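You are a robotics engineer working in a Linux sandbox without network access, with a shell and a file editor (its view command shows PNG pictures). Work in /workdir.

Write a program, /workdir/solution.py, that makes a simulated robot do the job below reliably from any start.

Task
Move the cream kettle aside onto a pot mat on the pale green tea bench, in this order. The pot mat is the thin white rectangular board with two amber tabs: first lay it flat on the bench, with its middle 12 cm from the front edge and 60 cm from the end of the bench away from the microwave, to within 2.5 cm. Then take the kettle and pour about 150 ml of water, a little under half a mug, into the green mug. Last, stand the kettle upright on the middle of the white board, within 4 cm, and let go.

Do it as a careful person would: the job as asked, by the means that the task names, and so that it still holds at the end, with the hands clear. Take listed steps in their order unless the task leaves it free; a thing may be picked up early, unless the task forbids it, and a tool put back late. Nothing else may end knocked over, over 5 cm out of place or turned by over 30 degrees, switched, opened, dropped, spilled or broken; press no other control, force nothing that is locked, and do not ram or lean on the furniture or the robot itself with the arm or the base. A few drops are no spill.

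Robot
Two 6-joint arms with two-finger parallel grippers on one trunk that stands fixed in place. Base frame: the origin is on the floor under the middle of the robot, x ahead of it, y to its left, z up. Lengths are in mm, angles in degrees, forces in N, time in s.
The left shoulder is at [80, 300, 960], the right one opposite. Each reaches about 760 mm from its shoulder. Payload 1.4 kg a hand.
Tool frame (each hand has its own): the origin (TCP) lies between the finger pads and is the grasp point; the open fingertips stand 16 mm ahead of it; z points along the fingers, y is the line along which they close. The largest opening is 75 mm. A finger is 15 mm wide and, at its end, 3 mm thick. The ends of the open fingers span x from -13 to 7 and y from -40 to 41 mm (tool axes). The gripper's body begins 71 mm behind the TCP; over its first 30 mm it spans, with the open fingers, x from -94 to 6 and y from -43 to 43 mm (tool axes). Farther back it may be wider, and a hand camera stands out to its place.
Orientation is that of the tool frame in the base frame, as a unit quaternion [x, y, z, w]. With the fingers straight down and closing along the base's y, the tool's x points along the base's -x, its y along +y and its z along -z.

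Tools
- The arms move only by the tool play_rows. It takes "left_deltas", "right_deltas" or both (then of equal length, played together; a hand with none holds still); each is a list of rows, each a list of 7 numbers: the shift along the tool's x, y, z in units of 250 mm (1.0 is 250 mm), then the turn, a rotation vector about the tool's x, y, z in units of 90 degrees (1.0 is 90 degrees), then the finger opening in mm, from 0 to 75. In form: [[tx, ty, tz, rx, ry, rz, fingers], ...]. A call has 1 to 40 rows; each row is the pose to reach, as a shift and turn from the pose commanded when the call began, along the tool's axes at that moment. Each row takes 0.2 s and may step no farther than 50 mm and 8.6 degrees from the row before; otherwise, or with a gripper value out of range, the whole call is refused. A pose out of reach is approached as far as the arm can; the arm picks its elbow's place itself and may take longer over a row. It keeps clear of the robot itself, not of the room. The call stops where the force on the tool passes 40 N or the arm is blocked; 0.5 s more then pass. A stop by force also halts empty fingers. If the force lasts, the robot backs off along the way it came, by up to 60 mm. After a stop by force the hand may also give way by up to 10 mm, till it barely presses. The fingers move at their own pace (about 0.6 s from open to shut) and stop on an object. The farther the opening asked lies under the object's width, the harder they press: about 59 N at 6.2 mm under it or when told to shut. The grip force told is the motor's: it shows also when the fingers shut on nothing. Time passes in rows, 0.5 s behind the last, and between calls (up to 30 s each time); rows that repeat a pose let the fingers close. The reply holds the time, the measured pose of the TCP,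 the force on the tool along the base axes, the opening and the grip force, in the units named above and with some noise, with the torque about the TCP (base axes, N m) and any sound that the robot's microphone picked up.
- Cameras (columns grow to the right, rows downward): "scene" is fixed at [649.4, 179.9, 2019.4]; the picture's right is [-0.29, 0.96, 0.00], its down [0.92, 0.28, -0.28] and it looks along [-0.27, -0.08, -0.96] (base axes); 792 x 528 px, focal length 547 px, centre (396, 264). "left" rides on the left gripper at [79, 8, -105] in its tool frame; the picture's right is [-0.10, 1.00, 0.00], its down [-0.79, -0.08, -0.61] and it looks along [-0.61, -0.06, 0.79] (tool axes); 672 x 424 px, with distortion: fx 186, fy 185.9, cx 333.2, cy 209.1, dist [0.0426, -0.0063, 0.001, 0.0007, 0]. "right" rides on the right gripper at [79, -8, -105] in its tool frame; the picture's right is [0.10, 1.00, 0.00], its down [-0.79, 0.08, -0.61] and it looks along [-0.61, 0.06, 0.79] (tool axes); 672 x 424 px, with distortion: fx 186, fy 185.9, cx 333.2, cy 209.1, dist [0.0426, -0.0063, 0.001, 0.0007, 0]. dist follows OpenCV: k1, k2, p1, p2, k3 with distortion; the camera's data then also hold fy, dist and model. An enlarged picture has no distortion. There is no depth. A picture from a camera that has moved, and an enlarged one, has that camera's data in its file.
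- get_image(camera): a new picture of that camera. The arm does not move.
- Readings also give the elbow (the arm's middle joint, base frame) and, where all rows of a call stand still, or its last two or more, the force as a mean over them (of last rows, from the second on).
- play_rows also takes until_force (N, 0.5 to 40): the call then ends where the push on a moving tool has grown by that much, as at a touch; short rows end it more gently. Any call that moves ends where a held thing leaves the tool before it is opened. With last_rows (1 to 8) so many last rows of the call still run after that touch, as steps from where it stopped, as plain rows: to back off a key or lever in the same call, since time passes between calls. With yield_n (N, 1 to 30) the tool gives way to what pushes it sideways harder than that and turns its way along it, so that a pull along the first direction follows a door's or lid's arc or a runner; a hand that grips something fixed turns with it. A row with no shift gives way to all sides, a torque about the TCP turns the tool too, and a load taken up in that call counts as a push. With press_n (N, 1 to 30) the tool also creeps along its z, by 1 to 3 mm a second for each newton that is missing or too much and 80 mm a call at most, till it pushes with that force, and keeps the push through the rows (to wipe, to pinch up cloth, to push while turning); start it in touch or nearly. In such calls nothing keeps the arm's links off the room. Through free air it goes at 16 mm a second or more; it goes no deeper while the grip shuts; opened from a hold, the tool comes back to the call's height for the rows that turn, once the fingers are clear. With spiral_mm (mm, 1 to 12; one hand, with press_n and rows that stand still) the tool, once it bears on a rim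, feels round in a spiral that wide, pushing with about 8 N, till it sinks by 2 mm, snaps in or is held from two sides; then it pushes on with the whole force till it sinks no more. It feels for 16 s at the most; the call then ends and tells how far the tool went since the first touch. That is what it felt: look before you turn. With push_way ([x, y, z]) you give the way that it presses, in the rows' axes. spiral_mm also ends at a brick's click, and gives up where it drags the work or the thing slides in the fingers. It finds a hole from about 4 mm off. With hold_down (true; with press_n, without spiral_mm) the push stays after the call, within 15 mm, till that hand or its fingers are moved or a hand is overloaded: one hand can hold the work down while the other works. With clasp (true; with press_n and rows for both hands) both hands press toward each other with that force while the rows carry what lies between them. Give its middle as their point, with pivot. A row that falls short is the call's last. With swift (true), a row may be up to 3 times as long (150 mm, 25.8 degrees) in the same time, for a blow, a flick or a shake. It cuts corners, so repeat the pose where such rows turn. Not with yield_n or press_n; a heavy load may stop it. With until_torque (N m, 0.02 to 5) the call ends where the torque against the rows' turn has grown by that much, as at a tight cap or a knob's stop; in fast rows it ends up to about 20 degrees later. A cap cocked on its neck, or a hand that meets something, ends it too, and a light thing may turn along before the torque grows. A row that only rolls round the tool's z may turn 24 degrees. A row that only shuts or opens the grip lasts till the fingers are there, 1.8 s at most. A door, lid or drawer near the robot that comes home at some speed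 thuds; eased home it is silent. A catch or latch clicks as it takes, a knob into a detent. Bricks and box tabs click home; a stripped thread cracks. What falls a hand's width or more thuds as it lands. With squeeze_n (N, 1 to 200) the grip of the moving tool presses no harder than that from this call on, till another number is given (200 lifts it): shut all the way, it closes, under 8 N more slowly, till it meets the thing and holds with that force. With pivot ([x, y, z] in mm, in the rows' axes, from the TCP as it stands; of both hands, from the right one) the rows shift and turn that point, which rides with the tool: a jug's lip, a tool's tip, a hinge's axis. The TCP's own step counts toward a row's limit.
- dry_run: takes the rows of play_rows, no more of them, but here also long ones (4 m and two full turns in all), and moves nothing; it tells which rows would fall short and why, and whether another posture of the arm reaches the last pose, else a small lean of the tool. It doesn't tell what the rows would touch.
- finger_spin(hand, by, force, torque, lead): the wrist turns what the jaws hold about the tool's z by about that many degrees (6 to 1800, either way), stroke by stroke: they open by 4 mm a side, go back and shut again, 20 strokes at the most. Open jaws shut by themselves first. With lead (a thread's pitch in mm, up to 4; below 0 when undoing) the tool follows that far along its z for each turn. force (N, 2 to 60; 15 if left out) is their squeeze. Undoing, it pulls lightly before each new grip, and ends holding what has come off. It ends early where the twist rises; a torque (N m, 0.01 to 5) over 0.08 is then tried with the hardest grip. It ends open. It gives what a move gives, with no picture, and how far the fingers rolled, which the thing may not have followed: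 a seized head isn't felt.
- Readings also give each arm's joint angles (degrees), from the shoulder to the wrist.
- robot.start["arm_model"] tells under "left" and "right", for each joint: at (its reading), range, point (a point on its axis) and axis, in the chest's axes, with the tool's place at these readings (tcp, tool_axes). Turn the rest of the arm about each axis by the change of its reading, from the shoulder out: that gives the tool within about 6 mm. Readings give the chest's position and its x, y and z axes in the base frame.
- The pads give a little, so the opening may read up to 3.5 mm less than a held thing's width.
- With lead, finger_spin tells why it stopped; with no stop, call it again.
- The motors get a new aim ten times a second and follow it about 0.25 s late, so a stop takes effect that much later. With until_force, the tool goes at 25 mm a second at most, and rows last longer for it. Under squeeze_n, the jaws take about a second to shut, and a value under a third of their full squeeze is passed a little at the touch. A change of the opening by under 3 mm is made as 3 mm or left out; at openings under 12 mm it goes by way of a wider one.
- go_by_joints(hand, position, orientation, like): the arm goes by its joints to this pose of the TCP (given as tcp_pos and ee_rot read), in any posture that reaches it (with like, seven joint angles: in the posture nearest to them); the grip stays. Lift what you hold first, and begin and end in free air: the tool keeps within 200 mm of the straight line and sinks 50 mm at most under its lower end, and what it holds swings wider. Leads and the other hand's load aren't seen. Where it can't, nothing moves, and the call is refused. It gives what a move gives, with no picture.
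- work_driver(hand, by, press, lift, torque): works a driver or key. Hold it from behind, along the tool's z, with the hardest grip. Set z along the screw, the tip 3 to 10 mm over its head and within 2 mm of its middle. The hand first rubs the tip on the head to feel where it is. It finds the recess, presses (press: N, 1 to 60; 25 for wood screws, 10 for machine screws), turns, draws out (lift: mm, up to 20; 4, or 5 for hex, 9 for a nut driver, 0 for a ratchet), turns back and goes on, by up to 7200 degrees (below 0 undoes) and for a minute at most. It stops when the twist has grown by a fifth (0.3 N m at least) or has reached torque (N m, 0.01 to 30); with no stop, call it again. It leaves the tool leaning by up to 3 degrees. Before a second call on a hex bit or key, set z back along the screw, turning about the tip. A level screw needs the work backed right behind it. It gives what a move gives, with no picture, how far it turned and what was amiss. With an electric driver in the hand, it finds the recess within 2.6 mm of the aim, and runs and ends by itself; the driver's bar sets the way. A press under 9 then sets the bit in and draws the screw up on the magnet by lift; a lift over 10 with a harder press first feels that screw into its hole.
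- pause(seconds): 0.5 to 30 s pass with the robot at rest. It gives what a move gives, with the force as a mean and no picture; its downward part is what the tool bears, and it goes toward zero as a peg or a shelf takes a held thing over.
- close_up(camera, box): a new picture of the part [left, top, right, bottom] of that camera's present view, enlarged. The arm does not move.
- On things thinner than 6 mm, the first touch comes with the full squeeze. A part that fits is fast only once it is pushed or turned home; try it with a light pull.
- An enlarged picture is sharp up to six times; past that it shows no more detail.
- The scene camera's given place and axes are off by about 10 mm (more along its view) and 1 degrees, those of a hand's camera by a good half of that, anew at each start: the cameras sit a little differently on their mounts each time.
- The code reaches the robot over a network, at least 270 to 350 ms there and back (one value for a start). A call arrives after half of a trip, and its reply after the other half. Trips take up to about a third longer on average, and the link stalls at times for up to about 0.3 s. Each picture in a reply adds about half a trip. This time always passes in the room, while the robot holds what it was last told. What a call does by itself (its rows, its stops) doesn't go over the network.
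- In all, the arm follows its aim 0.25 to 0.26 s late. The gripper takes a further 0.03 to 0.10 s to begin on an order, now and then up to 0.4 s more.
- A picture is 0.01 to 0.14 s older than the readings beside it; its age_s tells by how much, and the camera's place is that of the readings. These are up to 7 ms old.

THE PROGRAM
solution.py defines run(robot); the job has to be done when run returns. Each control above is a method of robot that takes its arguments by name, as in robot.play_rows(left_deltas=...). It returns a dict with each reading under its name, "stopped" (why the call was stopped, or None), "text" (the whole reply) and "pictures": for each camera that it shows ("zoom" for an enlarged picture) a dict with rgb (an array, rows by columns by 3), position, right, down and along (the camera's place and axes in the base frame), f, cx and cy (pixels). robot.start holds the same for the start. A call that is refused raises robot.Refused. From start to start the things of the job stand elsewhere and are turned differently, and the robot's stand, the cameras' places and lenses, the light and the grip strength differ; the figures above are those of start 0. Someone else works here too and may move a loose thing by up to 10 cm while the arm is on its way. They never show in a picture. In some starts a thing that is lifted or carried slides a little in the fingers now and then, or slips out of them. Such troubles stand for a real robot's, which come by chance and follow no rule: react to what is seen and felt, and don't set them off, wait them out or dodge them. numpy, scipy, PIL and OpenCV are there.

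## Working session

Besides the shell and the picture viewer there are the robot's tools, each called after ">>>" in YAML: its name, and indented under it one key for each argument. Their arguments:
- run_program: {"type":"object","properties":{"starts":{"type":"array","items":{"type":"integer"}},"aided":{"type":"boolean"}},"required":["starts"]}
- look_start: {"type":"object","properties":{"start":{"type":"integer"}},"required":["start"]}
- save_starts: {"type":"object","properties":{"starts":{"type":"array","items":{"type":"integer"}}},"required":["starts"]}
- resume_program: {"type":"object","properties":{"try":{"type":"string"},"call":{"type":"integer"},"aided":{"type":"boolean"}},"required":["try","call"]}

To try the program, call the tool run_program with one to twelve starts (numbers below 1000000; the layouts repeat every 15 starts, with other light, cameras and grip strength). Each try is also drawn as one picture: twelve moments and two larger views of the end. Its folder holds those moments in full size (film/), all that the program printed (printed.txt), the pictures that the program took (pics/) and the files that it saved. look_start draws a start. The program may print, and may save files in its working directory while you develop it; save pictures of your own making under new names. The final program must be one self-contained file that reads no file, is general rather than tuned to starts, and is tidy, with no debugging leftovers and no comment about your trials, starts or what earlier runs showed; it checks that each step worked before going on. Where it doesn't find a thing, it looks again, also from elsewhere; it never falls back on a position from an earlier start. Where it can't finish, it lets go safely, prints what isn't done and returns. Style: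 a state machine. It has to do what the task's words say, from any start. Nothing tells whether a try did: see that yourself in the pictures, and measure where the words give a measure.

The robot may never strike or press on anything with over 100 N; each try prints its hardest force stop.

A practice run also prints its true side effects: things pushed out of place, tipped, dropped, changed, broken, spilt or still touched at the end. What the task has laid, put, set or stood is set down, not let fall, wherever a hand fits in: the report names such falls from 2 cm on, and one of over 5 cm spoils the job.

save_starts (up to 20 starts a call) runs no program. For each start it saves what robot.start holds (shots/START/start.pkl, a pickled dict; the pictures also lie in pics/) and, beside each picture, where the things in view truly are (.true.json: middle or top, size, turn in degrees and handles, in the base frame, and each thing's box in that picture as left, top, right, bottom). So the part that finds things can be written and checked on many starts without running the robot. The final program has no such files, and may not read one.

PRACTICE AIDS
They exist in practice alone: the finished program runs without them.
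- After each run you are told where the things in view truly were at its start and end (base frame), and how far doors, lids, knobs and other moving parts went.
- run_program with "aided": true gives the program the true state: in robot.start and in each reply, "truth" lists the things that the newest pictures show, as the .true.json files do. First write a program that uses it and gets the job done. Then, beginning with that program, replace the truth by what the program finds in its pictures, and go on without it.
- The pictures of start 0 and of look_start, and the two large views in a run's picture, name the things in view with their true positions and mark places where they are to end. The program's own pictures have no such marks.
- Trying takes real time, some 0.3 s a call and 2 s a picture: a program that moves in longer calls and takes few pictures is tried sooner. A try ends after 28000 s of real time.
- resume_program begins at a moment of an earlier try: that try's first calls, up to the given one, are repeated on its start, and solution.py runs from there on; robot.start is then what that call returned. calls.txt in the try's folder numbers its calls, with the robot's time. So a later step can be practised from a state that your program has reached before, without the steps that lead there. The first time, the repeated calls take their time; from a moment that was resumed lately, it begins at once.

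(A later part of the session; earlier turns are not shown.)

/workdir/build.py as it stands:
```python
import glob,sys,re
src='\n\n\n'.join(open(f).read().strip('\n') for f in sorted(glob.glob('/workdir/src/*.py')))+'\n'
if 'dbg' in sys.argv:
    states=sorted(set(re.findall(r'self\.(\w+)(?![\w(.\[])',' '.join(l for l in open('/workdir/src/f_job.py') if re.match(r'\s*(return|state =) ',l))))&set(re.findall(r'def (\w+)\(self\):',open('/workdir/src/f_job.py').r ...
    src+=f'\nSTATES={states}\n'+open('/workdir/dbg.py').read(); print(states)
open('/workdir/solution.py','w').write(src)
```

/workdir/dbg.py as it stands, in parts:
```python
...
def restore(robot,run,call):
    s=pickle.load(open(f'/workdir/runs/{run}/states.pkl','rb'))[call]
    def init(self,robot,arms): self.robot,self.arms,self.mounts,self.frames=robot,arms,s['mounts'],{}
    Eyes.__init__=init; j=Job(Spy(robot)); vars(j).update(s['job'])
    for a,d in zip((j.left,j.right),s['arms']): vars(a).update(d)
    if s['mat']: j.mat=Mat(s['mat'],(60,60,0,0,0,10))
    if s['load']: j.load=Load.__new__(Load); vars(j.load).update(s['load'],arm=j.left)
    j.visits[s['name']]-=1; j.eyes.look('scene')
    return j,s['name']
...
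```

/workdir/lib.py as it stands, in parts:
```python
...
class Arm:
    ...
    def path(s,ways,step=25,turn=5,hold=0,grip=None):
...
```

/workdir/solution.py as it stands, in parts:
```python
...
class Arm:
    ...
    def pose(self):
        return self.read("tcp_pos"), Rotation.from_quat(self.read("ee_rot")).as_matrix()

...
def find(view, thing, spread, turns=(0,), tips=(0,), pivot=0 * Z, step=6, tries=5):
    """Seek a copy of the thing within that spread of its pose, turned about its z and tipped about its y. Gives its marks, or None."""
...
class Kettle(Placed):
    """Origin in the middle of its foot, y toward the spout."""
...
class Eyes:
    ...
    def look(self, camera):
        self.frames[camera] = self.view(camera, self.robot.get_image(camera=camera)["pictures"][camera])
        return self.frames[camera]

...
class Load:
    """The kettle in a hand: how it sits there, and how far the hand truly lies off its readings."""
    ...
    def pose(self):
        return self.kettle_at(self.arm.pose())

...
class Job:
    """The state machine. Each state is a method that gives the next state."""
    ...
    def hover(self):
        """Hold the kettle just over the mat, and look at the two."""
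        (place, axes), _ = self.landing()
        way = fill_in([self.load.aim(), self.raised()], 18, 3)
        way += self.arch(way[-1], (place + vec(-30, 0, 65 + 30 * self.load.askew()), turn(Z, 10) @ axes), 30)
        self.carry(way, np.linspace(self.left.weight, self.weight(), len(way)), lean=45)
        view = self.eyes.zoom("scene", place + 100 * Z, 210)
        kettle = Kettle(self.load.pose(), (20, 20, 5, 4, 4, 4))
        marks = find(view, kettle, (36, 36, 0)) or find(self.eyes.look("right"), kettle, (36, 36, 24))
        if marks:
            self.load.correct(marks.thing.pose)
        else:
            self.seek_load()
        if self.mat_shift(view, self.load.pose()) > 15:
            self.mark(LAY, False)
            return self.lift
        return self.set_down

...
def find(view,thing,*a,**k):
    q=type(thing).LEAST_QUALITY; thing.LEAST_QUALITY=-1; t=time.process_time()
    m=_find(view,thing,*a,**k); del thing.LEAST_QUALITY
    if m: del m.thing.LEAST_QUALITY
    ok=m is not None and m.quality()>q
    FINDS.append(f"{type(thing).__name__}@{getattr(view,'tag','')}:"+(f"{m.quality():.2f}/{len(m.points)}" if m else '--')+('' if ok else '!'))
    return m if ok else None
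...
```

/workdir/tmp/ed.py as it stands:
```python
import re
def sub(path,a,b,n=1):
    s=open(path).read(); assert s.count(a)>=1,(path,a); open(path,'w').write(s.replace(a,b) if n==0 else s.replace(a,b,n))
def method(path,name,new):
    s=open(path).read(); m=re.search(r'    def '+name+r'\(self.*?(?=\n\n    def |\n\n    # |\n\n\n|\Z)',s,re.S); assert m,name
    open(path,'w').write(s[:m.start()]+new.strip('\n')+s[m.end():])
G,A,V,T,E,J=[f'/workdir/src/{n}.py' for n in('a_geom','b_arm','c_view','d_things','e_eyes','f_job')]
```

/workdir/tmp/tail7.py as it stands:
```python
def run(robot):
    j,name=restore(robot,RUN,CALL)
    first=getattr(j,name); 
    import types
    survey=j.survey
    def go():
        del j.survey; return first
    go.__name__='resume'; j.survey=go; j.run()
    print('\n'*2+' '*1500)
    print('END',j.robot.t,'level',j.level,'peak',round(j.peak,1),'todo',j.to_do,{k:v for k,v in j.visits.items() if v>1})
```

>>> resume_program:
  try: "045_start54"
  call: 71
  aided: true

```text
start 54: the program crashed; ended at 176 s after 2 calls; force stops 0; side effects: kettle tipped; kettle is still touched; kettle doesn't lie flat; picture: runs/046_start54/film.png
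truly, at the start (base frame, mm): place mat blank middle [388.0, -215.0, 902.0], turned -90.0 degrees; tea bench top [608.0, 100.0, 900.0], turned -90.0 degrees; kettle middle [688.0, 87.0, 1014.0], turned -90.0 degrees; mug middle [401.0, 304.0, 947.0], turned 119.0 degrees; microwave timer dial middle [438.0, 417.0, 997.0], turned to 0.0 degrees (shut 0.0, open 300.0); microwave power dial middle [438.0, 417.0, 1094.0], turned to 180.0 degrees (shut 0.0, open 180.0); teaspoon middle [370.0, -466.0, 907.0], turned -90.0 degrees; kitchen scale tare button middle [442.0, -501.0, 919.0], slid to -0.0 (shut 0.0, open 2.0); kitchen scale middle [528.0, -446.0, 909.0], turned -90.0 degrees; tea bench first drawer middle [511.0, 430.0, 797.0], slid to 0.0 (shut 0.0, open 320.0); microwave door middle [466.0, 646.0, 1041.0], turned to 0.0 degrees (shut 0.0, open 100.0); kettle switch middle [591.0, 63.0, 938.0], turned to 0.0 degrees (shut 0.0, open 14.0); kitchen door lever middle [-31.0, 563.0, 1021.0], turned to -0.0 degrees (shut 0.0, open 40.0); toaster browning dial middle [540.0, -176.0, 938.0], turned to 100.0 degrees (shut 0.0, open 250.0); tea bench second drawer middle [511.0, -230.0, 797.0], slid to 0.0 (shut 0.0, open 320.0); kettle lid middle [689.0, 115.0, 1115.0], turned to -0.0 degrees (shut 0.0, open 82.0)
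truly, at the end (base frame, mm): place mat blank middle [443.0, -43.0, 902.0], turned -90.0 degrees; tea bench top [608.0, 100.0, 900.0], turned -90.0 degrees; kettle middle [242.0, 218.0, 1096.0], turned -141.0 degrees; mug middle [401.0, 304.0, 947.0], turned 119.0 degrees; kettle lid middle [319.0, 272.0, 1141.0], turned to -0.0 degrees (shut 0.0, open 82.0); microwave power dial middle [438.0, 417.0, 1094.0], turned to 180.0 degrees (shut 0.0, open 180.0); microwave timer dial middle [438.0, 417.0, 997.0], turned to 0.0 degrees (shut 0.0, open 300.0)
truly, parts that move: microwave timer dial turns from 0 (shut) to 300 (open) degrees: 0 at the start, 0 to 0 on the way, 0 at the end; microwave power dial turns from 0 (shut) to 180 (open) degrees: 180 at the start, 180 to 180 on the way, 180 at the end; kitchen scale tare button slides from 0 (shut) to 2 (open) mm: -0 at the start, -0 to -0 on the way, -0 at the end; tea bench first drawer slides from 0 (shut) to 320 (open) mm: 0 at the start, 0 to 0 on the way, 0 at the end; microwave door turns from 0 (shut) to 100 (open) degrees: 0 at the start, 0 to 0 on the way, 0 at the end; kettle switch turns from 0 (shut) to 14 (open) degrees: 0 at the start, 0 to 0 on the way, -0 at the end; kitchen door lever turns from 0 (shut) to 40 (open) degrees: -0 at the start, -0 to -0 on the way, -0 at the end; toaster browning dial turns from 0 (shut) to 250 (open) degrees: 100 at the start, 100 to 100 on the way, 100 at the end
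Traceback (most recent call last):
  File "solution.py", line 1306, in g
    try: return f(self)
                ~^^^^^^
  File "solution.py", line 1052, in aim
    views = [self.eyes.zoom(camera, middles, 140) for camera in ("scene", "right")]
             ~~~~~~~~~~~~~~^^^^^^^^^^^^^^^^^^^^^^
  File "solution.py", line 703, in zoom
    frame = self.frames[camera]
            ~~~~~~~~~~~^^^^^^^^
KeyError: 'right'
2 0 [aim] mug err [12.7 -2.9] lip true [-48.2 -25.6  82.8] est [-60.3 -20.3  81.2] tilt 48.5 rot err [ 0.3 -8.6  1.4]
Traceback (most recent call last):
  File "solution.py", line 1326, in run
    go.__name__='resume'; j.survey=go; j.run()
                                       ~~~~~^^
  File "solution.py", line 808, in run
    state = state()
  File "solution.py", line 1306, in g
    try: return f(self)
                ~^^^^^^
  File "solution.py", line 1052, in aim
    views = [self.eyes.zoom(camera, middles, 140) for camera in ("scene", "right")]
             ~~~~~~~~~~~~~~^^^^^^^^^^^^^^^^^^^^^^
  File "solution.py", line 703, in zoom
    frame = self.frames[camera]
            ~~~~~~~~~~~^^^^^^^^
KeyError: 'right'
```

```bash
cd /workdir && sed -i "s/j.eyes.look('scene')/j.eyes.look('scene'); j.eyes.look('right')/" dbg.py && python3 build.py dbg >/dev/null && (echo "RUN,CALL='045_start54',71; Load.MOST_TWIST=12"; cat tmp/tail7.py) >> solution.py
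```

```text
(no output)
```

>>> resume_program:
  try: "045_start54"
  call: 71
  aided: true

```text
start 54: the program ran to its end; ended at 223 s after 19 calls; force stops 0; side effects: none; picture: runs/047_start54/film.png
truly, at the start (base frame, mm): place mat blank middle [388.0, -215.0, 902.0], turned -90.0 degrees; tea bench top [608.0, 100.0, 900.0], turned -90.0 degrees; kettle middle [688.0, 87.0, 1014.0], turned -90.0 degrees; mug middle [401.0, 304.0, 947.0], turned 119.0 degrees; microwave timer dial middle [438.0, 417.0, 997.0], turned to 0.0 degrees (shut 0.0, open 300.0); microwave power dial middle [438.0, 417.0, 1094.0], turned to 180.0 degrees (shut 0.0, open 180.0); teaspoon middle [370.0, -466.0, 907.0], turned -90.0 degrees; kitchen scale tare button middle [442.0, -501.0, 919.0], slid to -0.0 (shut 0.0, open 2.0); kitchen scale middle [528.0, -446.0, 909.0], turned -90.0 degrees; tea bench first drawer middle [511.0, 430.0, 797.0], slid to 0.0 (shut 0.0, open 320.0); microwave door middle [466.0, 646.0, 1041.0], turned to 0.0 degrees (shut 0.0, open 100.0); kettle switch middle [591.0, 63.0, 938.0], turned to 0.0 degrees (shut 0.0, open 14.0); kitchen door lever middle [-31.0, 563.0, 1021.0], turned to -0.0 degrees (shut 0.0, open 40.0); toaster browning dial middle [540.0, -176.0, 938.0], turned to 100.0 degrees (shut 0.0, open 250.0); tea bench second drawer middle [511.0, -230.0, 797.0], slid to 0.0 (shut 0.0, open 320.0); kettle lid middle [689.0, 115.0, 1115.0], turned to -0.0 degrees (shut 0.0, open 82.0)
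truly, at the end (base frame, mm): place mat blank middle [444.0, -43.0, 902.0], turned -90.0 degrees; tea bench top [608.0, 100.0, 900.0], turned -90.0 degrees; kettle middle [437.0, -66.0, 1002.0], turned -102.0 degrees; mug middle [401.0, 304.0, 947.0], turned 119.0 degrees; kettle switch middle [337.0, -70.0, 926.0], turned to 0.0 degrees (shut 0.0, open 14.0); kettle lid middle [443.0, -39.0, 1103.0], turned to -0.0 degrees (shut 0.0, open 82.0); teaspoon middle [370.0, -466.0, 907.0], turned -90.0 degrees; kitchen scale tare button middle [442.0, -501.0, 919.0], slid to -0.0 (shut 0.0, open 2.0); toaster browning dial middle [540.0, -176.0, 938.0], turned to 100.0 degrees (shut 0.0, open 250.0); toaster cancel button middle [543.0, -116.0, 938.0], slid to -0.0 (shut 0.0, open 2.0); kitchen scale middle [528.0, -446.0, 909.0], turned -90.0 degrees; toaster lever middle [649.0, -146.0, 1026.0], slid to -0.0 (shut 0.0, open 76.0); tea bench second drawer middle [511.0, -230.0, 797.0], slid to 0.0 (shut 0.0, open 320.0); toaster middle [680.0, -146.0, 995.0], turned -90.0 degrees
truly, parts that move: microwave timer dial turns from 0 (shut) to 300 (open) degrees: 0 at the start, 0 to 0 on the way, 0 at the end; microwave power dial turns from 0 (shut) to 180 (open) degrees: 180 at the start, 180 to 180 on the way, 180 at the end; kitchen scale tare button slides from 0 (shut) to 2 (open) mm: -0 at the start, -0 to -0 on the way, -0 at the end; tea bench first drawer slides from 0 (shut) to 320 (open) mm: 0 at the start, 0 to 0 on the way, 0 at the end; microwave door turns from 0 (shut) to 100 (open) degrees: 0 at the start, 0 to 0 on the way, 0 at the end; kettle switch turns from 0 (shut) to 14 (open) degrees: 0 at the start, 0 to 0 on the way, 0 at the end; kitchen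 door lever turns from 0 (shut) to 40 (open) degrees: -0 at the start, -0 to -0 on the way, -0 at the end; toaster browning dial turns from 0 (shut) to 250 (open) degrees: 100 at the start, 100 to 100 on the way, 100 at the end
ad 50 gap 18.9 peak 83.6
8 186.0 [aim] mug err [13.  -2.7] lip true [-56.6 -25.   84.9] est [-57.7 -21.8  82.4] tilt 48.5 rot err [ 0.4  1.  -0.3] Mug@s7:0.59/84 Mug@r8:0.63/82 Kettle@s7:0.63/97 Kettle@r8:0.60/68
9 186.0 [gauge] level 49.5 Mug@r9:0.72/82 W 49.5:0.135 seen 4.0
12 199.7 [bring_back] K [ 208.3  176.  1010.6] tilt 48.5 est-true [13.4  3.7 -5.1] [ 0.6 -0.1 -1. ] seat [  26.4 -128.   105.1] [ 1.1 -8.4  2.3] grip 55.7 trk [-2.5  0.4 11.5] lead 50 gap 18.9 Mat@s12:0.82/122 Mat@s12:0.82/122
14 208.5 [hover] K [390.6 -36.9 965.4] tilt 4.4 est-true [ 9.   3.1 13.6] [-0.1  0.2 -0.4] seat [  35.6 -121.5  114.8] [ -1.5 -11.8   2.2] grip 55.8 trk [ 0.   0.9 -1.7] lead 55 gap 18.9 Kettle@s14:0.71/139 Mat@s14:0.70/73 Mat@s14:0.70/73
18 222.3 [set_down] 
19 222.3 [check] mat true [-6.  7.] yaw -90.0 kettle-mat [-0.9  7.5  2.1] tilt 0.1 Kettle@s19:0.73/183 Mat@s19:0.48/56 Mat@s19:0.31/50!
All done.


                                                                                                                                                                                                                                                                                                                                                                                                                                                                                                                                                                                                                                                                                                                                                                                                                                                                                                                                                                                                                                                                                                                                                                                                                                                                                                            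                                                                                                                                                                                                                                                
END 222.3 level 49.5 peak 83.3 todo [] {'survey': 2, 'aim': 10, 'gauge': 9, 'pour': 8}
```

```bash
cd /workdir && sed -E 's/ +/ /g' runs/047_start54/printed.txt | cut -c1-300
```

```text
4 0 [aim] mug err [12.2 -1.9] lip true [-59.5 -24.5 81.7] est [-60.2 -20.8 80. ] tilt 49.2 rot err [ 0.6 1.1 -0.3] Mug@s3:0.60/84 Mug@r4:0.63/82 Kettle@s3:0.64/98 Kettle@r4:0.64/67
5 0 [gauge] level 42.0 Mug@r5:0.72/82 W 42.0:0.129 seen 4.0
6 186.0 [pour] lip true [-56.6 -25. 83.9] est [-61.3 -20.4 82.2] tilt 48.5 rot err [ 0.3 -1. 0.5] trk [-2.5 0.4 11.5] lead 50 gap 18.9 peak 83.6
8 186.0 [aim] mug err [13. -2.7] lip true [-56.6 -25. 84.9] est [-57.7 -21.8 82.4] tilt 48.5 rot err [ 0.4 1. -0.3] Mug@s7:0.59/84 Mug@r8:0.63/82 Kettle@s7:0.63/97 Kettle@r8:0.60/68
9 186.0 [gauge] level 49.5 Mug@r9:0.72/82 W 49.5:0.135 seen 4.0
12 199.7 [bring_back] K [ 208.3 176. 1010.6] tilt 48.5 est-true [13.4 3.7 -5.1] [ 0.6 -0.1 -1. ] seat [ 26.4 -128. 105.1] [ 1.1 -8.4 2.3] grip 55.7 trk [-2.5 0.4 11.5] lead 50 gap 18.9 Mat@s12:0.82/122 Mat@s12:0.82/122
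14 208.5 [hover] K [390.6 -36.9 965.4] tilt 4.4 est-true [ 9. 3.1 13.6] [-0.1 0.2 -0.4] seat [ 35.6 -121.5 114.8] [ -1.5 -11.8 2.2] grip 55.8 trk [ 0. 0.9 -1.7] lead 55 gap 18.9 Kettle@s14:0.71/139 Mat@s14:0.70/73 Mat@s14:0.70/73
18 222.3 [set_down] 
19 222.3 [check] mat true [-6. 7.] yaw -90.0 kettle-mat [-0.9 7.5 2.1] tilt 0.1 Kettle@s19:0.73/183 Mat@s19:0.48/56 Mat@s19:0.31/50!
All done.


 
END 222.3 level 49.5 peak 83.3 todo [] {'survey': 2, 'aim': 10, 'gauge': 9, 'pour': 8}
```

```bash
cd /workdir && cat > tmp/hook1.py <<'E'
Load.MOST_TWIST=3
_lg=Job.let_go
def lg(self): Load.MOST_TWIST=23; return _lg(self)
Job.let_go=lg
E
python3 build.py dbg >/dev/null && (echo "RUN,CALL='045_start54',67"; cat tmp/hook1.py tmp/tail7.py) >> solution.py
```

```text
(no output)
```

>>> resume_program:
  try: "045_start54"
  call: 67
  aided: true

```text
start 54: the program ran to its end; ended at 300 s after 54 calls; force stops 0; side effects: none; picture: runs/048_start54/film.png
truly, at the start (base frame, mm): place mat blank middle [388.0, -215.0, 902.0], turned -90.0 degrees; tea bench top [608.0, 100.0, 900.0], turned -90.0 degrees; kettle middle [688.0, 87.0, 1014.0], turned -90.0 degrees; mug middle [401.0, 304.0, 947.0], turned 119.0 degrees; microwave timer dial middle [438.0, 417.0, 997.0], turned to 0.0 degrees (shut 0.0, open 300.0); microwave power dial middle [438.0, 417.0, 1094.0], turned to 180.0 degrees (shut 0.0, open 180.0); teaspoon middle [370.0, -466.0, 907.0], turned -90.0 degrees; kitchen scale tare button middle [442.0, -501.0, 919.0], slid to -0.0 (shut 0.0, open 2.0); kitchen scale middle [528.0, -446.0, 909.0], turned -90.0 degrees; tea bench first drawer middle [511.0, 430.0, 797.0], slid to 0.0 (shut 0.0, open 320.0); microwave door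 middle [466.0, 646.0, 1041.0], turned to 0.0 degrees (shut 0.0, open 100.0); kettle switch middle [591.0, 63.0, 938.0], turned to 0.0 degrees (shut 0.0, open 14.0); kitchen door lever middle [-31.0, 563.0, 1021.0], turned to -0.0 degrees (shut 0.0, open 40.0); toaster browning dial middle [540.0, -176.0, 938.0], turned to 100.0 degrees (shut 0.0, open 250.0); tea bench second drawer middle [511.0, -230.0, 797.0], slid to 0.0 (shut 0.0, open 320.0); kettle lid middle [689.0, 115.0, 1115.0], turned to -0.0 degrees (shut 0.0, open 82.0)
truly, at the end (base frame, mm): place mat blank middle [444.0, -42.0, 902.0], turned -90.0 degrees; tea bench top [608.0, 100.0, 900.0], turned -90.0 degrees; kettle middle [437.0, -66.0, 1002.0], turned -98.0 degrees; mug middle [401.0, 304.0, 947.0], turned 119.0 degrees; kettle switch middle [338.0, -76.0, 926.0], turned to 0.0 degrees (shut 0.0, open 14.0); kettle lid middle [442.0, -39.0, 1103.0], turned to -0.0 degrees (shut 0.0, open 82.0); teaspoon middle [370.0, -466.0, 907.0], turned -90.0 degrees; kitchen scale tare button middle [442.0, -501.0, 919.0], slid to -0.0 (shut 0.0, open 2.0); toaster browning dial middle [540.0, -176.0, 938.0], turned to 100.0 degrees (shut 0.0, open 250.0); kitchen scale middle [528.0, -446.0, 909.0], turned -90.0 degrees; tea bench second drawer middle [511.0, -230.0, 797.0], slid to 0.0 (shut 0.0, open 320.0); toaster lever middle [649.0, -146.0, 1026.0], slid to -0.0 (shut 0.0, open 76.0); toaster middle [680.0, -146.0, 995.0], turned -90.0 degrees
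truly, parts that move: microwave timer dial turns from 0 (shut) to 300 (open) degrees: 0 at the start, 0 to 0 on the way, 0 at the end; microwave power dial turns from 0 (shut) to 180 (open) degrees: 180 at the start, 180 to 180 on the way, 180 at the end; kitchen scale tare button slides from 0 (shut) to 2 (open) mm: -0 at the start, -0 to -0 on the way, -0 at the end; tea bench first drawer slides from 0 (shut) to 320 (open) mm: 0 at the start, 0 to 0 on the way, 0 at the end; microwave door turns from 0 (shut) to 100 (open) degrees: 0 at the start, 0 to 0 on the way, 0 at the end; kettle switch turns from 0 (shut) to 14 (open) degrees: 0 at the start, 0 to 0 on the way, 0 at the end; kitchen door lever turns from 0 (shut) to 40 (open) degrees: -0 at the start, -0 to -0 on the way, -0 at the end; toaster browning dial turns from 0 (shut) to 250 (open) degrees: 100 at the start, 100 to 100 on the way, 100 at the end
 49.1 rot err [ 0.   1.  -0.5] Mug@s43:0.61/84 Mug@r44:0.59/82 Kettle@s43:0.59/89 Kettle@r44:0.62/71
45 265.6 [gauge] level 47.0 Mug@r45:0.69/82 W 47.0:0.132 seen 4.0
47 277.0 [bring_back] K [ 201.5  184.1 1001.6] tilt 49.1 est-true [11.2  1.6 -3. ] [ 0.2  0.1 -1.1] seat [  16.  -129.9   98.5] [ 1.5 -2.1 -1.7] grip 56.1 trk [-3.2  0.2  4.6] lead 29 gap 19.8 Mat@s47:0.82/122 Mat@s47:0.82/122
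49 285.9 [hover] K [397.3 -27.8 970.9] tilt 4.4 est-true [ 9.4  2.6 12.3] [-0.1 -0.1 -0.7] seat [  25.  -123.9  105.9] [-1.2 -3.1 -1.4] grip 55.9 trk [ 1.   3.1 -0.4] lead 57 gap 19.8 Kettle@s49:0.68/142 Mat@s49:0.68/73 Mat@s49:0.68/73
53 299.7 [set_down] 
54 299.7 [check] mat true [-6.  8.] yaw -90.0 kettle-mat [-2.6  6.7  1.9] tilt 0.1 Kettle@s54:0.71/183 Mat@s54:0.54/60 Mat@s54:0.29/51!
All done.


                                                                                                                                                                                                                                                                                                                                                                                                                                                                                                                                                                                                                                                                                                                                                                                                                                                                                                                                                                                                                                                                                                                                                                                                                                                                                                                                                                                                                                                                                                                                                            
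END 299.7 level 47.0 peak 82.1 todo [] {'survey': 2, 'find_kettle': 2, 'approach': 2, 'grip': 2, 'lift': 2, 'line_up': 2, 'aim': 12, 'gauge': 9, 'pour': 8, 'bring_back': 2, 'hover': 2, 'set_down': 2}
```

```bash
cd /workdir && sed -E 's/ +/ /g' runs/048_start54/printed.txt | cut -c1-260
```

```text
4 0 [aim] mug err [12.1 -3.2] lip true [-62.3 -25.2 76.7] est [-63.6 -21.7 73.4] tilt 49.1 rot err [ 0.1 0.6 -0.4] Mug@s3:0.60/84 Mug@r4:0.62/82 Kettle@s3:0.63/97 Kettle@r4:0.64/71
7 178.4 [bring_back] K [ 209.2 173.3 1005.6] tilt 49.5 est-true [11.7 3.8 -5.6] [ 0.8 0.1 -1. ] seat [ 23.5 -129.3 103.1] [ 1.2 -6.2 1.3] grip 56.0 trk [-1.2 0.1 5. ] lead 57 gap 19.4 Mat@s7:0.82/122 Mat@s7:0.82/122
10 187.2 [hover] K [359.3 14.7 998.6] tilt 8.8 est-true [ 17.3 30.4 -28.8] [-3.1 -1.3 -2.2] seat [ 37.3 -122.3 116.6] [ -1.5 -15.2 2.6] grip 56.6 trk [ 1.1 3.3 -1.3] lead 47 gap 18.7 Kettle@s9:0.38/129! Kettle@r10:0.51/53 Mat@s9:0.74/100 Mat@s9:0.74/100
14 201.8 [set_down] 
16 207.1 [find_kettle] K [407.6 -17.5 904.1] est-true [ 9.3 3.4 12.8] [-0.1 -0. -0.8] tcp-in-K [-148.6 -78.8 175.8] gap 51.7 Kettle@s15:0.71/182
24 217.7 [approach] K [408.1 -18.2 904.2] est-true [ 6.8 -3.4 2.9] [-1.7 -0.7 -3.1] tcp-in-K [ 19.9 -122.6 102.7] gap 51.7 Kettle@l17:0.75/133 Kettle@l19:0.76/148 Kettle@l21:0.76/112
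26 220.0 [grip] K [408.9 -17.6 903.8] est-true [ 7.5 -0.1 4.2] [-1.2 0.4 -3.1] tcp-in-K [ 19.9 -124.7 100.4] gap 20.5 seat [ 19.9 -124.7 100.4] [-1.7 -0.5 -4. ] grip 56.0 trk [-0. -2.2 -3. ] lead 12 gap 20.5 Kettle@l26:0.64/47
27 229.5 [lift] lip true [-50.3 -28.6 125.9] est [-58.9 -28.1 144.7] tilt 54.5 rot err [ 3.9 0. -2. ] seat [ 13.4 -130.8 96.7] [ 2.1 -0.5 -3. ] grip 56.1 trk [-1.1 0.3 2.4] lead 34 gap 20.2
31 241.2 [line_up] lip true [-50.2 -26.7 126.7] est [-59.1 -27.7 146.3] tilt 53.9 rot err [ 3.7 -0.2 -1.9] trk [-1.3 0.4 2.8] lead 34 gap 20.2 bearing -48 view [ 41.6 35. 32. 25.9 37.8 -103.6]
34 245.6 [aim] mug err [11.8 -1.5] lip true [-64.7 -24.3 65.8] est [-64.5 -22. 64.2] tilt 51.1 rot err [ 0.8 1.3 -0.7] Mug@s32:0.60/84 Mug@r33:0.60/82 Kettle@s32:0.57/97 Kettle@r33:0.68/53
36 245.6 [aim] mug err [11.5 -1.9] lip true [-64.7 -24.3 65.8] est [-64.7 -20.9 65.9] tilt 51.1 rot err [ 0.7 1.2 -0.5] Mug@s35:0.60/84 Mug@r36:0.59/82 Kettle@s35:0.56/88 Kettle@r36:0.65/72
37 245.6 [gauge] level 20.5 Mug@r37:0.71/82 W 20.5:0.115 seen 4.0
38 255.7 [pour] lip true [-64.3 -27.4 66.9] est [-64.9 -23.7 66.4] tilt 50.5 rot err [ 0.5 1.1 -0.4] trk [-2.8 -0. 2. ] lead 31 gap 20.2 peak 81.2
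40 255.7 [aim] mug err [11.8 -2.6] lip true [-64.3 -27.4 66.9] est [-64.4 -24. 65.8] tilt 50.5 rot err [ 0.5 1.1 -0.5] Mug@s39:0.60/84 Mug@r40:0.59/82 Kettle@s39:0.57/89 Kettle@r40:0.63/70
41 255.7 [gauge] level 38.5 Mug@r41:0.70/82 W 38.5:0.130 seen 4.0
42 265.6 [pour] lip true [-58.3 -26.6 73.5] est [-63.5 -22.3 72.1] tilt 49.1 rot err [ 0. -0.8 0.8] trk [-3.2 0.2 4.6] lead 29 gap 19.8 peak 82.2
44 265.6 [aim] mug err [11.4 -3.4] lip true [-59.2 -26.5 73.6] est [-59.1 -23.4 71.8] tilt 49.1 rot err [ 0. 1. -0.5] Mug@s43:0.61/84 Mug@r44:0.59/82 Kettle@s43:0.59/89 Kettle@r44:0.62/71
45 265.6 [gauge] level 47.0 Mug@r45:0.69/82 W 47.0:0.132 seen 4.0
47 277.0 [bring_back] K [ 201.5 184.1 1001.6] tilt 49.1 est-true [11.2 1.6 -3. ] [ 0.2 0.1 -1.1] seat [ 16. -129.9 98.5] [ 1.5 -2.1 -1.7] grip 56.1 trk [-3.2 0.2 4.6] lead 29 gap 19.8 Mat@s47:0.82/122 Mat@s47:0.82/122
49 285.9 [hover] K [397.3 -27.8 970.9] tilt 4.4 est-true [ 9.4 2.6 12.3] [-0.1 -0.1 -0.7] seat [ 25. -123.9 105.9] [-1.2 -3.1 -1.4] grip 55.9 trk [ 1. 3.1 -0.4] lead 57 gap 19.8 Kettle@s49:0.68/142 Mat@s49:0.68/73 Mat@s49:0.68/73
53 299.7 [set_down] 
54 299.7 [check] mat true [-6. 8.] yaw -90.0 kettle-mat [-2.6 6.7 1.9] tilt 0.1 Kettle@s54:0.71/183 Mat@s54:0.54/60 Mat@s54:0.29/51!
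All done.


 
END 299.7 level 47.0 peak 82.1 todo [] {'survey': 2, 'find_kettle': 2, 'approach': 2, 'grip': 2, 'lift': 2, 'line_up': 2, 'aim': 12, 'gauge': 9, 'pour': 8, 'bring_back': 2, 'hover': 2, 'set_down': 2}
```

```bash
cd /workdir && python3 - <<'E'
import sys; sys.path.insert(0,'tmp')
from ed import *
sub(J,'''        kettle = Kettle(self.load.pose(), (20, 20, 5, 4, 4, 4))
        marks = find(view, kettle, (36, 36, 0)) or find(self.eyes.look("right"), kettle, (36, 36, 24))
''','''        marks = find(view, Kettle(self.load.pose(), (20, 20, 5, 4, 4, 4)), (36, 36, 0), tips=(0, 9), pivot=Kettle.GRIP)
''')
E
python3 build.py dbg >/dev/null && (echo "RUN,CALL='032_start11',25"; cat tmp/tail7.py) >> solution.py
```

```text
(no output)
```

>>> resume_program:
  try: "032_start11"
  call: 25
  aided: true

```text
start 11: the program ran to its end; ended at 218 s after 65 calls; force stops 0; side effects: none; picture: runs/049_start11/film.png
truly, at the start (base frame, mm): place mat blank middle [419.0, -180.0, 902.0], turned -90.0 degrees; tea bench top [608.0, 100.0, 900.0], turned -90.0 degrees; kettle middle [688.0, 87.0, 1014.0], turned -90.0 degrees; mug middle [445.0, 179.0, 947.0], turned 7.0 degrees; microwave timer dial middle [438.0, 417.0, 997.0], turned to 0.0 degrees (shut 0.0, open 300.0); teaspoon middle [370.0, -460.0, 907.0], turned -90.0 degrees; microwave power dial middle [438.0, 417.0, 1094.0], turned to 180.0 degrees (shut 0.0, open 180.0); kitchen scale tare button middle [442.0, -495.0, 919.0], slid to -0.0 (shut 0.0, open 2.0); kitchen scale middle [528.0, -440.0, 909.0], turned -90.0 degrees; tea bench first drawer middle [511.0, 430.0, 797.0], slid to 0.0 (shut 0.0, open 320.0); microwave door middle [466.0, 646.0, 1041.0],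 turned to 0.0 degrees (shut 0.0, open 100.0); kettle switch middle [591.0, 63.0, 938.0], turned to 0.0 degrees (shut 0.0, open 14.0); tea bench second drawer middle [511.0, -230.0, 797.0], slid to 0.0 (shut 0.0, open 320.0); toaster browning dial middle [540.0, -170.0, 938.0], turned to 100.0 degrees (shut 0.0, open 250.0); kitchen door lever middle [-31.0, 563.0, 1021.0], turned to -0.0 degrees (shut 0.0, open 40.0); kettle lid middle [689.0, 115.0, 1115.0], turned to -0.0 degrees (shut 0.0, open 82.0)
truly, at the end (base frame, mm): place mat blank middle [447.0, -58.0, 902.0], turned -89.0 degrees; tea bench top [608.0, 100.0, 900.0], turned -90.0 degrees; kettle middle [437.0, -81.0, 1002.0], turned -107.0 degrees; mug middle [445.0, 179.0, 947.0], turned 7.0 degrees; kettle switch middle [338.0, -77.0, 926.0], turned to 0.0 degrees (shut 0.0, open 14.0); kettle lid middle [446.0, -55.0, 1103.0], turned to -0.0 degrees (shut 0.0, open 82.0); teaspoon middle [370.0, -460.0, 907.0], turned -90.0 degrees; kitchen scale tare button middle [442.0, -495.0, 919.0], slid to -0.0 (shut 0.0, open 2.0); toaster browning dial middle [540.0, -171.0, 938.0], turned to 100.0 degrees (shut 0.0, open 250.0); toaster cancel button middle [543.0, -111.0, 938.0], slid to -0.0 (shut 0.0, open 2.0); kitchen scale middle [528.0, -440.0, 909.0], turned -90.0 degrees; tea bench second drawer middle [511.0, -230.0, 797.0], slid to 0.0 (shut 0.0, open 320.0); toaster lever middle [649.0, -141.0, 1026.0], slid to -0.0 (shut 0.0, open 76.0); toaster middle [680.0, -141.0, 995.0], turned -90.0 degrees
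truly, parts that move: microwave timer dial turns from 0 (shut) to 300 (open) degrees: 0 at the start, 0 to 0 on the way, 0 at the end; microwave power dial turns from 0 (shut) to 180 (open) degrees: 180 at the start, 180 to 180 on the way, 180 at the end; kitchen scale tare button slides from 0 (shut) to 2 (open) mm: -0 at the start, -0 to -0 on the way, -0 at the end; tea bench first drawer slides from 0 (shut) to 320 (open) mm: 0 at the start, 0 to 0 on the way, 0 at the end; microwave door turns from 0 (shut) to 100 (open) degrees: 0 at the start, 0 to 0 on the way, 0 at the end; kettle switch turns from 0 (shut) to 14 (open) degrees: 0 at the start, 0 to 0 on the way, 0 at the end; tea bench second drawer slides from 0 (shut) to 320 (open) mm: 0 at the start, 0 to 0 on the way, 0 at the end; toaster browning dial turns from 0 (shut) to 250 (open) degrees: 100 at the start, 100 to 100 on the way, 100 at the end
ip true [-56.6 -24.7  75.6] est [-54.5 -24.   76.6] tilt 49.1 rot err [ 0.7 -0.4  0.6] Mug@s54:0.62/60 Mug@r55:0.60/82 Kettle@s54:0.69/113 Kettle@r55:0.73/75
56 184.7 [gauge] level 44.0 Mug@r56:0.72/82 W 44.0:0.140 seen 4.0
58 195.9 [bring_back] K [ 193.1  155.5 1001.5] tilt 49.1 est-true [-2.  -9.3 -0.4] [ 0.5 -0.6  0.7] seat [  33.2 -118.4  114.3] [  0.7 -11.9   6.4] grip 52.3 trk [-4.8 -1.4  8. ] lead 36 gap 19.0 Mat@s58:0.81/122 Mat@s58:0.81/122
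60 204.6 [hover] K [417.6 -43.7 961.2] tilt 1.5 est-true [-6.   1.6  8.4] [0.8 0.  0.7] seat [  35.1 -121.1  112.2] [  1.2 -11.3   6.4] grip 51.6 trk [-3.4  1.3  0.8] lead 59 gap 19.0 Kettle@s60:0.70/101 Mat@s60:0.74/81 Mat@s60:0.74/81
64 217.7 [set_down] 
65 217.7 [check] mat true [-3. -8.] yaw -89.0 kettle-mat [-0.8  6.7  2. ] tilt 0.0 Kettle@s65:0.61/115 Mat@s65:0.62/69 Mat@s65:0.62/69
All done.


                                                                                                                                                                                                                                                                                                                                                                                                                                                                                                                                                                                                                                                                                                                                                                                                                                                                                                                                                                                                                                                                                                                                                                                                                                                                                                                                                                                                                                                                                                                                                            
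END 217.7 level 44.0 peak 83.8 todo [] {'survey': 2, 'find_kettle': 2, 'approach': 2, 'grip': 2, 'lift': 2, 'aim': 8, 'gauge': 7, 'pour': 6}
```

```bash
cd /workdir && sed -E 's/ +/ /g' runs/049_start11/printed.txt | cut -c1-260 | head -30
```

```text
 >> 3 71.9 ['stopped in row 20 (left hand): the held thing left the tool; the commanded pose is now the measured one']
3 71.9 [lift] lip true [184.5 23.4 150.3] est [ -7.1 188.3 452.8] tilt 38.1 rot err [-30.6 -11.6 30.4] seat [ 26.8 266.1 369. ] [-27.6 -20.9 32.6] grip 36.9 trk [0. 0. 0.] lead 0 gap 0.0
Step 'lift' failed: the kettle slipped out.
6 78.8 [recover] 
8 86.3 [find_kettle] K [598. 35.4 916.6] est-true [-31. -34.7 -3.8] [-10. 8.4 -0.4] tcp-in-K [-154.8 -95.7 177.5] gap 51.5 Kettle@s7:0.51/97
15 95.9 [approach] K [597.4 34.9 917.2] est-true [ 7.3 -4. -0.5] [-1.8 -2.2 0. ] tcp-in-K [ 26.9 -116.4 97.7] gap 51.5 Kettle@l9:0.78/145 Kettle@l11:0.77/142 Kettle@l13:0.71/109
17 97.9 [grip] K [598.7 35.8 917.3] est-true [ 9.7 -3.2 0.8] [ 0.1 -1. -1.9] tcp-in-K [ 26.2 -122. 97.5] gap 20.0 seat [ 26.2 -122. 97.5] [ 0.5 -2.9 0.1] grip 52.2 trk [-0.8 -2.5 0.8] lead 5 gap 20.0 Kettle@l17:0.60/49
18 107.3 [lift] lip true [-47. -33.4 177.2] est [-60.4 -35.2 136.8] tilt 41.3 rot err [-11.9 -7.8 2.2] seat [ 26.5 -118.6 110.2] [ 1. -6.1 4.5] grip 52.2 trk [-4.4 1. 3. ] lead 38 gap 19.5
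22 118.6 [line_up] lip true [-47.1 -33.1 176.2] est [-60.5 -35.3 136.1] tilt 41.4 rot err [-11.9 -8. 2.3] trk [-4.5 1. 2.3] lead 39 gap 19.5 bearing -66 view [ 31.8 31.6 30.7 46. 27. -108.3]
25 122.6 [aim] mug err [-7.9 -7.4] lip true [-57. -24.1 73.2] est [-63. -25.9 64.2] tilt 49.5 rot err [-1.6 -2.6 2.6] Mug@s23:0.59/60 Mug@r24:0.61/82 Kettle@s23:0.50/111 Kettle@r24:0.61/52
27 122.6 [aim] mug err [-6.5 -5.8] lip true [-56.6 -23.5 74.5] est [-54.9 -23.3 76. ] tilt 49.1 rot err [ 0.6 -0.5 0.9] Mug@s26:0.61/59 Mug@r27:0.62/82 Kettle@s26:0.68/117 Kettle@r27:0.69/94
29 122.6 [gauge] level 0.0 Mug@r28:0.72/82 W 8.0:0.019 seen 4.0 Mug@s29:0.70/51 W 38.0:0.003 seen 4.0
30 133.3 [pour] lip true [-64.5 -26.3 62.9] est [-62.8 -24.1 65.3] tilt 51.1 rot err [ 1. -0.2 0.9] trk [-3.1 0.4 1.4] lead 44 gap 19.5 peak 67.0
32 133.3 [aim] mug err [-5.1 -4.1] lip true [-64.5 -26.3 62.9] est [-62.1 -25.5 64.5] tilt 51.1 rot err [0.9 0. 0.7] Mug@s31:0.62/60 Mug@r32:0.61/82 Kettle@s31:0.70/121 Kettle@r32:0.69/93
34 133.3 [gauge] level 0.0 Mug@r33:0.73/82 W 4.5:0.026 seen 4.0 Mug@s34:0.69/59 W 4.0:0.017 seen 4.0
35 144.1 [pour] lip true [-63.7 -23.1 68.2] est [-61.2 -23.8 69.8] tilt 50.1 rot err [ 0.6 -0.2 0.4] trk [-3.2 -0.9 4. ] lead 40 gap 19.5 peak 70.8
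37 144.1 [aim] mug err [-6.4 -4.1] lip true [-63.7 -23.1 68.2] est [-61.5 -22.8 70.1] tilt 50.1 rot err [ 0.4 -0.1 0.4] Mug@s36:0.62/60 Mug@r37:0.61/82 Kettle@s36:0.72/120 Kettle@r37:0.69/86
39 144.1 [gauge] level 0.0 Mug@r38:0.73/82 W 8.0:0.018 seen 4.0 Mug@s39:0.71/54 W 17.5:0.001 seen 4.0
40 154.7 [pour] lip true [-61.6 -24.5 67.1] est [-60.5 -23.6 69.4] tilt 50.2 rot err [0.6 0. 0.7] trk [-3.1 -0.5 3.8] lead 40 gap 19.5 peak 74.7
42 154.7 [aim] mug err [-6.6 -3.9] lip true [-62.6 -24.4 67.2] est [-60.7 -23.7 68.7] tilt 50.1 rot err [0.4 0.4 0.7] Mug@s41:0.62/60 Mug@r42:0.61/82 Kettle@s41:0.71/120 Kettle@r42:0.69/90
44 154.7 [gauge] level 0.0 Mug@r43:0.72/82 W 5.5:0.015 seen 4.0 Mug@s44:0.69/60 W 4.0:0.015 seen 4.0
45 165.1 [pour] lip true [-62.9 -25.2 71.4] est [-61.7 -23.6 73.2] tilt 49.8 rot err [ 0.6 -0.2 0.7] trk [-4.2 0.4 6.2] lead 38 gap 19.5 peak 78.6
47 165.1 [aim] mug err [-4.5 -4. ] lip true [-62.9 -24.7 71.5] est [-61. -24.6 72.6] tilt 49.5 rot err [ 0.6 -0.3 0.6] Mug@s46:0.61/59 Mug@r47:0.61/82 Kettle@s46:0.69/117 Kettle@r47:0.68/82
48 165.1 [gauge] level 15.5 Mug@r48:0.72/82 W 15.5:0.103 seen 4.0
49 174.9 [pour] lip true [-61.7 -22.5 70.4] est [-60.1 -22. 71.1] tilt 49.8 rot err [0.6 0.1 0.8] trk [-2.4 -0.2 4. ] lead 40 gap 19.5 peak 82.0
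51 174.9 [aim] mug err [-5.6 -5.3] lip true [-61.6 -21.9 71.5] est [-60.8 -22. 72.1] tilt 49.5 rot err [ 0.4 -0.1 0.7] Mug@s50:0.62/59 Mug@r51:0.61/82 Kettle@s50:0.70/120 Kettle@r51:0.68/82
52 174.9 [gauge] level 32.5 Mug@r52:0.73/82 W 32.5:0.151 seen 4.0
53 184.7 [pour] lip true [-56.6 -24.7 75.6] est [-58.2 -23.4 77.8] tilt 49.1 rot err [ 0.8 -4.5 0.9] trk [-4.8 -1.4 8. ] lead 36 gap 19.0 peak 83.8
55 184.7 [aim] mug err [-5. -5.9] lip true [-56.6 -24.7 75.6] est [-54.5 -24. 76.6] tilt 49.1 rot err [ 0.7 -0.4 0.6] Mug@s54:0.62/60 Mug@r55:0.60/82 Kettle@s54:0.69/113 Kettle@r55:0.73/75
56 184.7 [gauge] level 44.0 Mug@r56:0.72/82 W 44.0:0.140 seen 4.0
```

```bash
cd /workdir && tail -28 runs/044_start11/calls.txt | tr '\n' ';'; python3 -c "
import pickle
print({k:v['name'] for k,v in pickle.load(open('runs/044_start11/states.pkl','rb')).items()})"
```

```text
25 65.9 s get_image;26 66.4 s get_image;27 75.2 s play_rows;28 76.5 s play_rows;29 77.8 s play_rows;30 78.8 s play_rows;31 79.1 s get_image;32 89.2 s play_rows;33 89.5 s get_image;34 90.0 s close_up;35 90.5 s close_up;36 99.5 s play_rows;37 99.8 s get_image;38 101.8 s get_image;39 109.8 s play_rows;40 110.1 s close_up;41 110.8 s get_image;42 111.3 s get_image;43 113.5 s get_image;44 122.7 s play_rows;45 123.0 s close_up;46 123.7 s get_image;47 124.3 s get_image;48 126.4 s get_image;49 135.4 s play_rows;50 135.7 s close_up;51 144.7 s play_rows;52 145.0 s close_up;{1: 'lift', 2: 'line_up', 8: 'aim', 10: 'find_load', 12: 'bring_back', 13: 'hover', 16: 'find_load', 17: 'bring_back', 18: 'hover', 21: 'find_load', 22: 'bring_back', 23: 'hover', 25: 'hover', 27: 'set_down'}
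```

```bash
cd /workdir && python3 build.py dbg >/dev/null && (echo "RUN,CALL='044_start11',13"; cat tmp/tail7.py) >> solution.py
```

```text
(no output)
```

>>> resume_program:
  try: "044_start11"
  call: 38
  aided: true

```text
start 11: the program ran to its end; ended at 321 s after 91 calls; force stops 0; side effects: kitchen door leaf was changed; picture: runs/050_start11/film.png
truly, at the start (base frame, mm): place mat blank middle [419.0, -180.0, 902.0], turned -90.0 degrees; tea bench top [608.0, 100.0, 900.0], turned -90.0 degrees; kettle middle [688.0, 87.0, 1014.0], turned -90.0 degrees; mug middle [445.0, 179.0, 947.0], turned 7.0 degrees; microwave timer dial middle [438.0, 417.0, 997.0], turned to 0.0 degrees (shut 0.0, open 300.0); teaspoon middle [370.0, -460.0, 907.0], turned -90.0 degrees; microwave power dial middle [438.0, 417.0, 1094.0], turned to 180.0 degrees (shut 0.0, open 180.0); kitchen scale tare button middle [442.0, -495.0, 919.0], slid to -0.0 (shut 0.0, open 2.0); kitchen scale middle [528.0, -440.0, 909.0], turned -90.0 degrees; tea bench first drawer middle [511.0, 430.0, 797.0], slid to 0.0 (shut 0.0, open 320.0); microwave door middle [466.0, 646.0, 1041.0], turned to 0.0 degrees (shut 0.0, open 100.0); kettle switch middle [591.0, 63.0, 938.0], turned to 0.0 degrees (shut 0.0, open 14.0); tea bench second drawer middle [511.0, -230.0, 797.0], slid to 0.0 (shut 0.0, open 320.0); toaster browning dial middle [540.0, -170.0, 938.0], turned to 100.0 degrees (shut 0.0, open 250.0); kitchen door lever middle [-31.0, 563.0, 1021.0], turned to -0.0 degrees (shut 0.0, open 40.0); kettle lid middle [689.0, 115.0, 1115.0], turned to -0.0 degrees (shut 0.0, open 82.0)
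truly, at the end (base frame, mm): place mat blank middle [450.0, -47.0, 902.0], turned -91.0 degrees; tea bench top [608.0, 100.0, 900.0], turned -90.0 degrees; kettle middle [440.0, -71.0, 1002.0], turned -103.0 degrees; mug middle [445.0, 179.0, 947.0], turned 7.0 degrees; kettle switch middle [341.0, -73.0, 926.0], turned to 0.0 degrees (shut 0.0, open 14.0); kettle lid middle [447.0, -44.0, 1103.0], turned to -0.0 degrees (shut 0.0, open 82.0); teaspoon middle [370.0, -460.0, 907.0], turned -90.0 degrees; kitchen scale tare button middle [442.0, -495.0, 919.0], slid to -0.0 (shut 0.0, open 2.0); toaster browning dial middle [540.0, -170.0, 938.0], turned to 100.0 degrees (shut 0.0, open 250.0); toaster cancel button middle [543.0, -110.0, 938.0], slid to -0.0 (shut 0.0, open 2.0); kitchen scale middle [528.0, -440.0, 909.0], turned -90.0 degrees; toaster lever middle [649.0, -140.0, 1026.0], slid to -0.0 (shut 0.0, open 76.0); tea bench second drawer middle [511.0, -230.0, 797.0], slid to 0.0 (shut 0.0, open 320.0); toaster middle [680.0, -140.0, 995.0], turned -90.0 degrees
truly, parts that move: microwave timer dial turns from 0 (shut) to 300 (open) degrees: 0 at the start, 0 to 0 on the way, 0 at the end; microwave power dial turns from 0 (shut) to 180 (open) degrees: 180 at the start, 180 to 180 on the way, 180 at the end; kitchen scale tare button slides from 0 (shut) to 2 (open) mm: -0 at the start, -0 to -0 on the way, -0 at the end; tea bench first drawer slides from 0 (shut) to 320 (open) mm: 0 at the start, 0 to 0 on the way, 0 at the end; microwave door turns from 0 (shut) to 100 (open) degrees: 0 at the start, 0 to 0 on the way, 0 at the end; kettle switch turns from 0 (shut) to 14 (open) degrees: 0 at the start, 0 to 0 on the way, 0 at the end; tea bench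 second drawer slides from 0 (shut) to 320 (open) mm: 0 at the start, 0 to 0 on the way, 0 at the end; toaster browning dial turns from 0 (shut) to 250 (open) degrees: 100 at the start, 100 to 100 on the way, 100 at the end
87.5] tilt 48.1 est-true [  1.1 -15.1   0.4] [-1.4 -1.1  2.4] trk [-4.8  0.7 13.4] lead 55 gap 19.0 Mat@s76:0.71/89 Mat@s76:0.71/89
84 300.0 [survey] mat true [0. 3.] yaw -91.0 est [ 4.1 -0.9] K [ 196.   146.3 1088.5] tilt 48.1 est-true [  1.2 -15.3  -0.6] [-1.5 -1.1  2.4] trk [-4.8  0.7 13.4] lead 55 gap 19.0 Mat@s82:0.81/122 Mat@r83:0.80/120 Bench@r83:0.63/107
86 307.1 [hover] K [406.3 -46.1 961.2] tilt 2.4 est-true [-5.7  2.2  9.7] [ 1.2 -0.1  0.3] seat [  39.5 -124.3  117.6] [  0.7 -18.7   1.6] grip 52.0 trk [-1.8  0.9  3.6] lead 60 gap 19.0 Kettle@s86:0.68/101 Mat@s86:0.76/78 Mat@s86:0.76/78
90 320.3 [set_down] 
91 320.3 [check] mat true [0. 3.] yaw -91.0 kettle-mat [-2.6  7.2  2.3] tilt 0.1 Kettle@s91:0.61/117 Mat@s91:0.61/72 Mat@s91:0.61/72
All done.


                                                                                                                                                                                                                                                                                                                                                                                                                                                                                                                                                                                                                                                                                                                                                                                                                                                                                                                                                                                                                                                                                                                                                                                                                                                                                                                                                                                                                                                              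                                                                                              
END 320.3 level 48.5 peak 84.4 todo [] {'survey': 4, 'slide_mat': 2, 'find_kettle': 2, 'approach': 2, 'grip': 2, 'lift': 2, 'resume': 2, 'line_up': 2, 'aim': 11, 'bring_back': 2, 'hover': 2, 'set_down': 2, 'gauge': 8, 'pour': 7}
```

```bash
cd /workdir && sed -E 's/ +/ /g' runs/050_start11/printed.txt | cut -c1-260 | head -16
```

```text
5 110.1 [hover] K [425.6 -45.3 978.3] tilt 42.0 est-true [-4.9 1.3 10. ] [ 0.7 -0.3 1. ] seat [ 8.7 -106.4 147.9] [ 31.8 -51.4 56.1] grip 52.7 trk [ 3.1 4.8 -18.1] lead 79 gap 22.6 Kettle@s4:0.34/162! Kettle@s5:0.72/153 Mat@s4:0.55/39 Mat@s4:0.55/39
9 128.3 [set_down] 
 >> 11 134.3 ['the left upper arm leant on something, up to 20 N']
11 134.3 [find_kettle] K [446.2 3.9 904.1] est-true [-6.7 2.6 9.2] [-0. 0. 0.7] tcp-in-K [-162.3 -95.4 176.7] gap 52.5 Kettle@s10:0.57/112
17 142.7 [approach] K [447. 1.8 904.2] est-true [ 8.1 -0.3 0.2] [-0.1 -1.2 -1.7] tcp-in-K [ 21.3 -117.7 97.4] gap 52.5 Kettle@l12:0.74/137 Kettle@l14:0.72/145 Kettle@l16:0.69/109
19 144.9 [grip] K [447. 1.8 904.2] est-true [ 5.9 1.6 -0.8] [ 2.7 2.7 -0.3] tcp-in-K [ 21.8 -121.1 97.9] gap 20.5 seat [ 21.8 -121.1 97.9] [ 0.5 -1. -2.1] grip 52.1 trk [-3.5 -2.9 2.4] lead 5 gap 20.5 Kettle@l19:0.59/47
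20 154.3 [lift] lip true [-69.4 -47.1 145.6] est [-58.1 -32.7 146.2] tilt 51.5 rot err [ 0.5 -0.5 -0.3] seat [ 21. -121.9 104. ] [ 1. -1.5 -2. ] grip 52.7 trk [-5.2 0.3 5.6] lead 35 gap 20.5
26 166.4 [line_up] lip true [-71.2 -47.2 140.6] est [-60.2 -32.5 140.9] tilt 51.8 rot err [ 0.6 -0.2 -0.2] trk [-4.3 -0.1 0.8] lead 39 gap 20.5 bearing -64 view [ 41.3 32.8 25.8 49.5 59.9 -95.1]
29 170.7 [aim] mug err [-5.2 -3.5] lip true [-67.4 -29.2 61.8] est [-65.2 -27.9 63.7] tilt 51.5 rot err [ 0.2 -0.3 0.9] Mug@s27:0.52/48 Mug@r28:0.53/81 Kettle@s27:0.73/103 Kettle@r28:0.63/44
31 170.7 [aim] mug err [-8.4 -6.5] lip true [-67.2 -28.2 62.7] est [-65.6 -27.6 63.4] tilt 51.2 rot err [ 0.1 -0.6 0.6] Mug@s30:0.57/47 Mug@r31:0.55/82 Kettle@s30:0.67/104 Kettle@r31:0.70/65
33 170.7 [gauge] level 0.0 Mug@r32:0.72/82 W 7.5:0.025 seen 4.0 Mug@s33:0.63/46 W 4.0:0.028 seen 4.0
34 180.9 [pour] lip true [-58.2 -30. 60.9] est [-63.4 -26.6 63.1] tilt 50.8 rot err [ 0. -2.8 2.5] trk [-4.8 1. 1.8] lead 33 gap 20.0 peak 67.0
36 180.9 [aim] mug err [-6.7 -6.3] lip true [-58.2 -30. 60.9] est [-57. -29.5 61.3] tilt 50.8 rot err [ 0.4 -0.4 0.7] Mug@s35:0.55/47 Mug@r36:0.55/81 Kettle@s35:0.65/109 Kettle@r36:0.72/68
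38 180.9 [gauge] level 0.0 Mug@r37:0.73/81 W 6.5:0.021 seen 4.0 Mug@s38:0.64/47 W 4.0:0.024 seen 4.0
39 191.4 [pour] lip true [-49.7 -29.7 66.3] est [-62.9 -26.1 66.5] tilt 50.1 rot err [-0.2 -7.1 4. ] trk [-5.1 0.7 3.3] lead 36 gap 19.5 peak 70.2
42 194.4 [aim] mug err [-4.3 -5.8] lip true [-63.8 -25.1 73.2] est [-62.9 -23.7 75.6] tilt 50.2 rot err [ 0.8 -0.5 0.9] Mug@s40:0.56/47 Mug@r41:0.55/81 Kettle@s40:0.66/105 Kettle@r41:0.72/66
```

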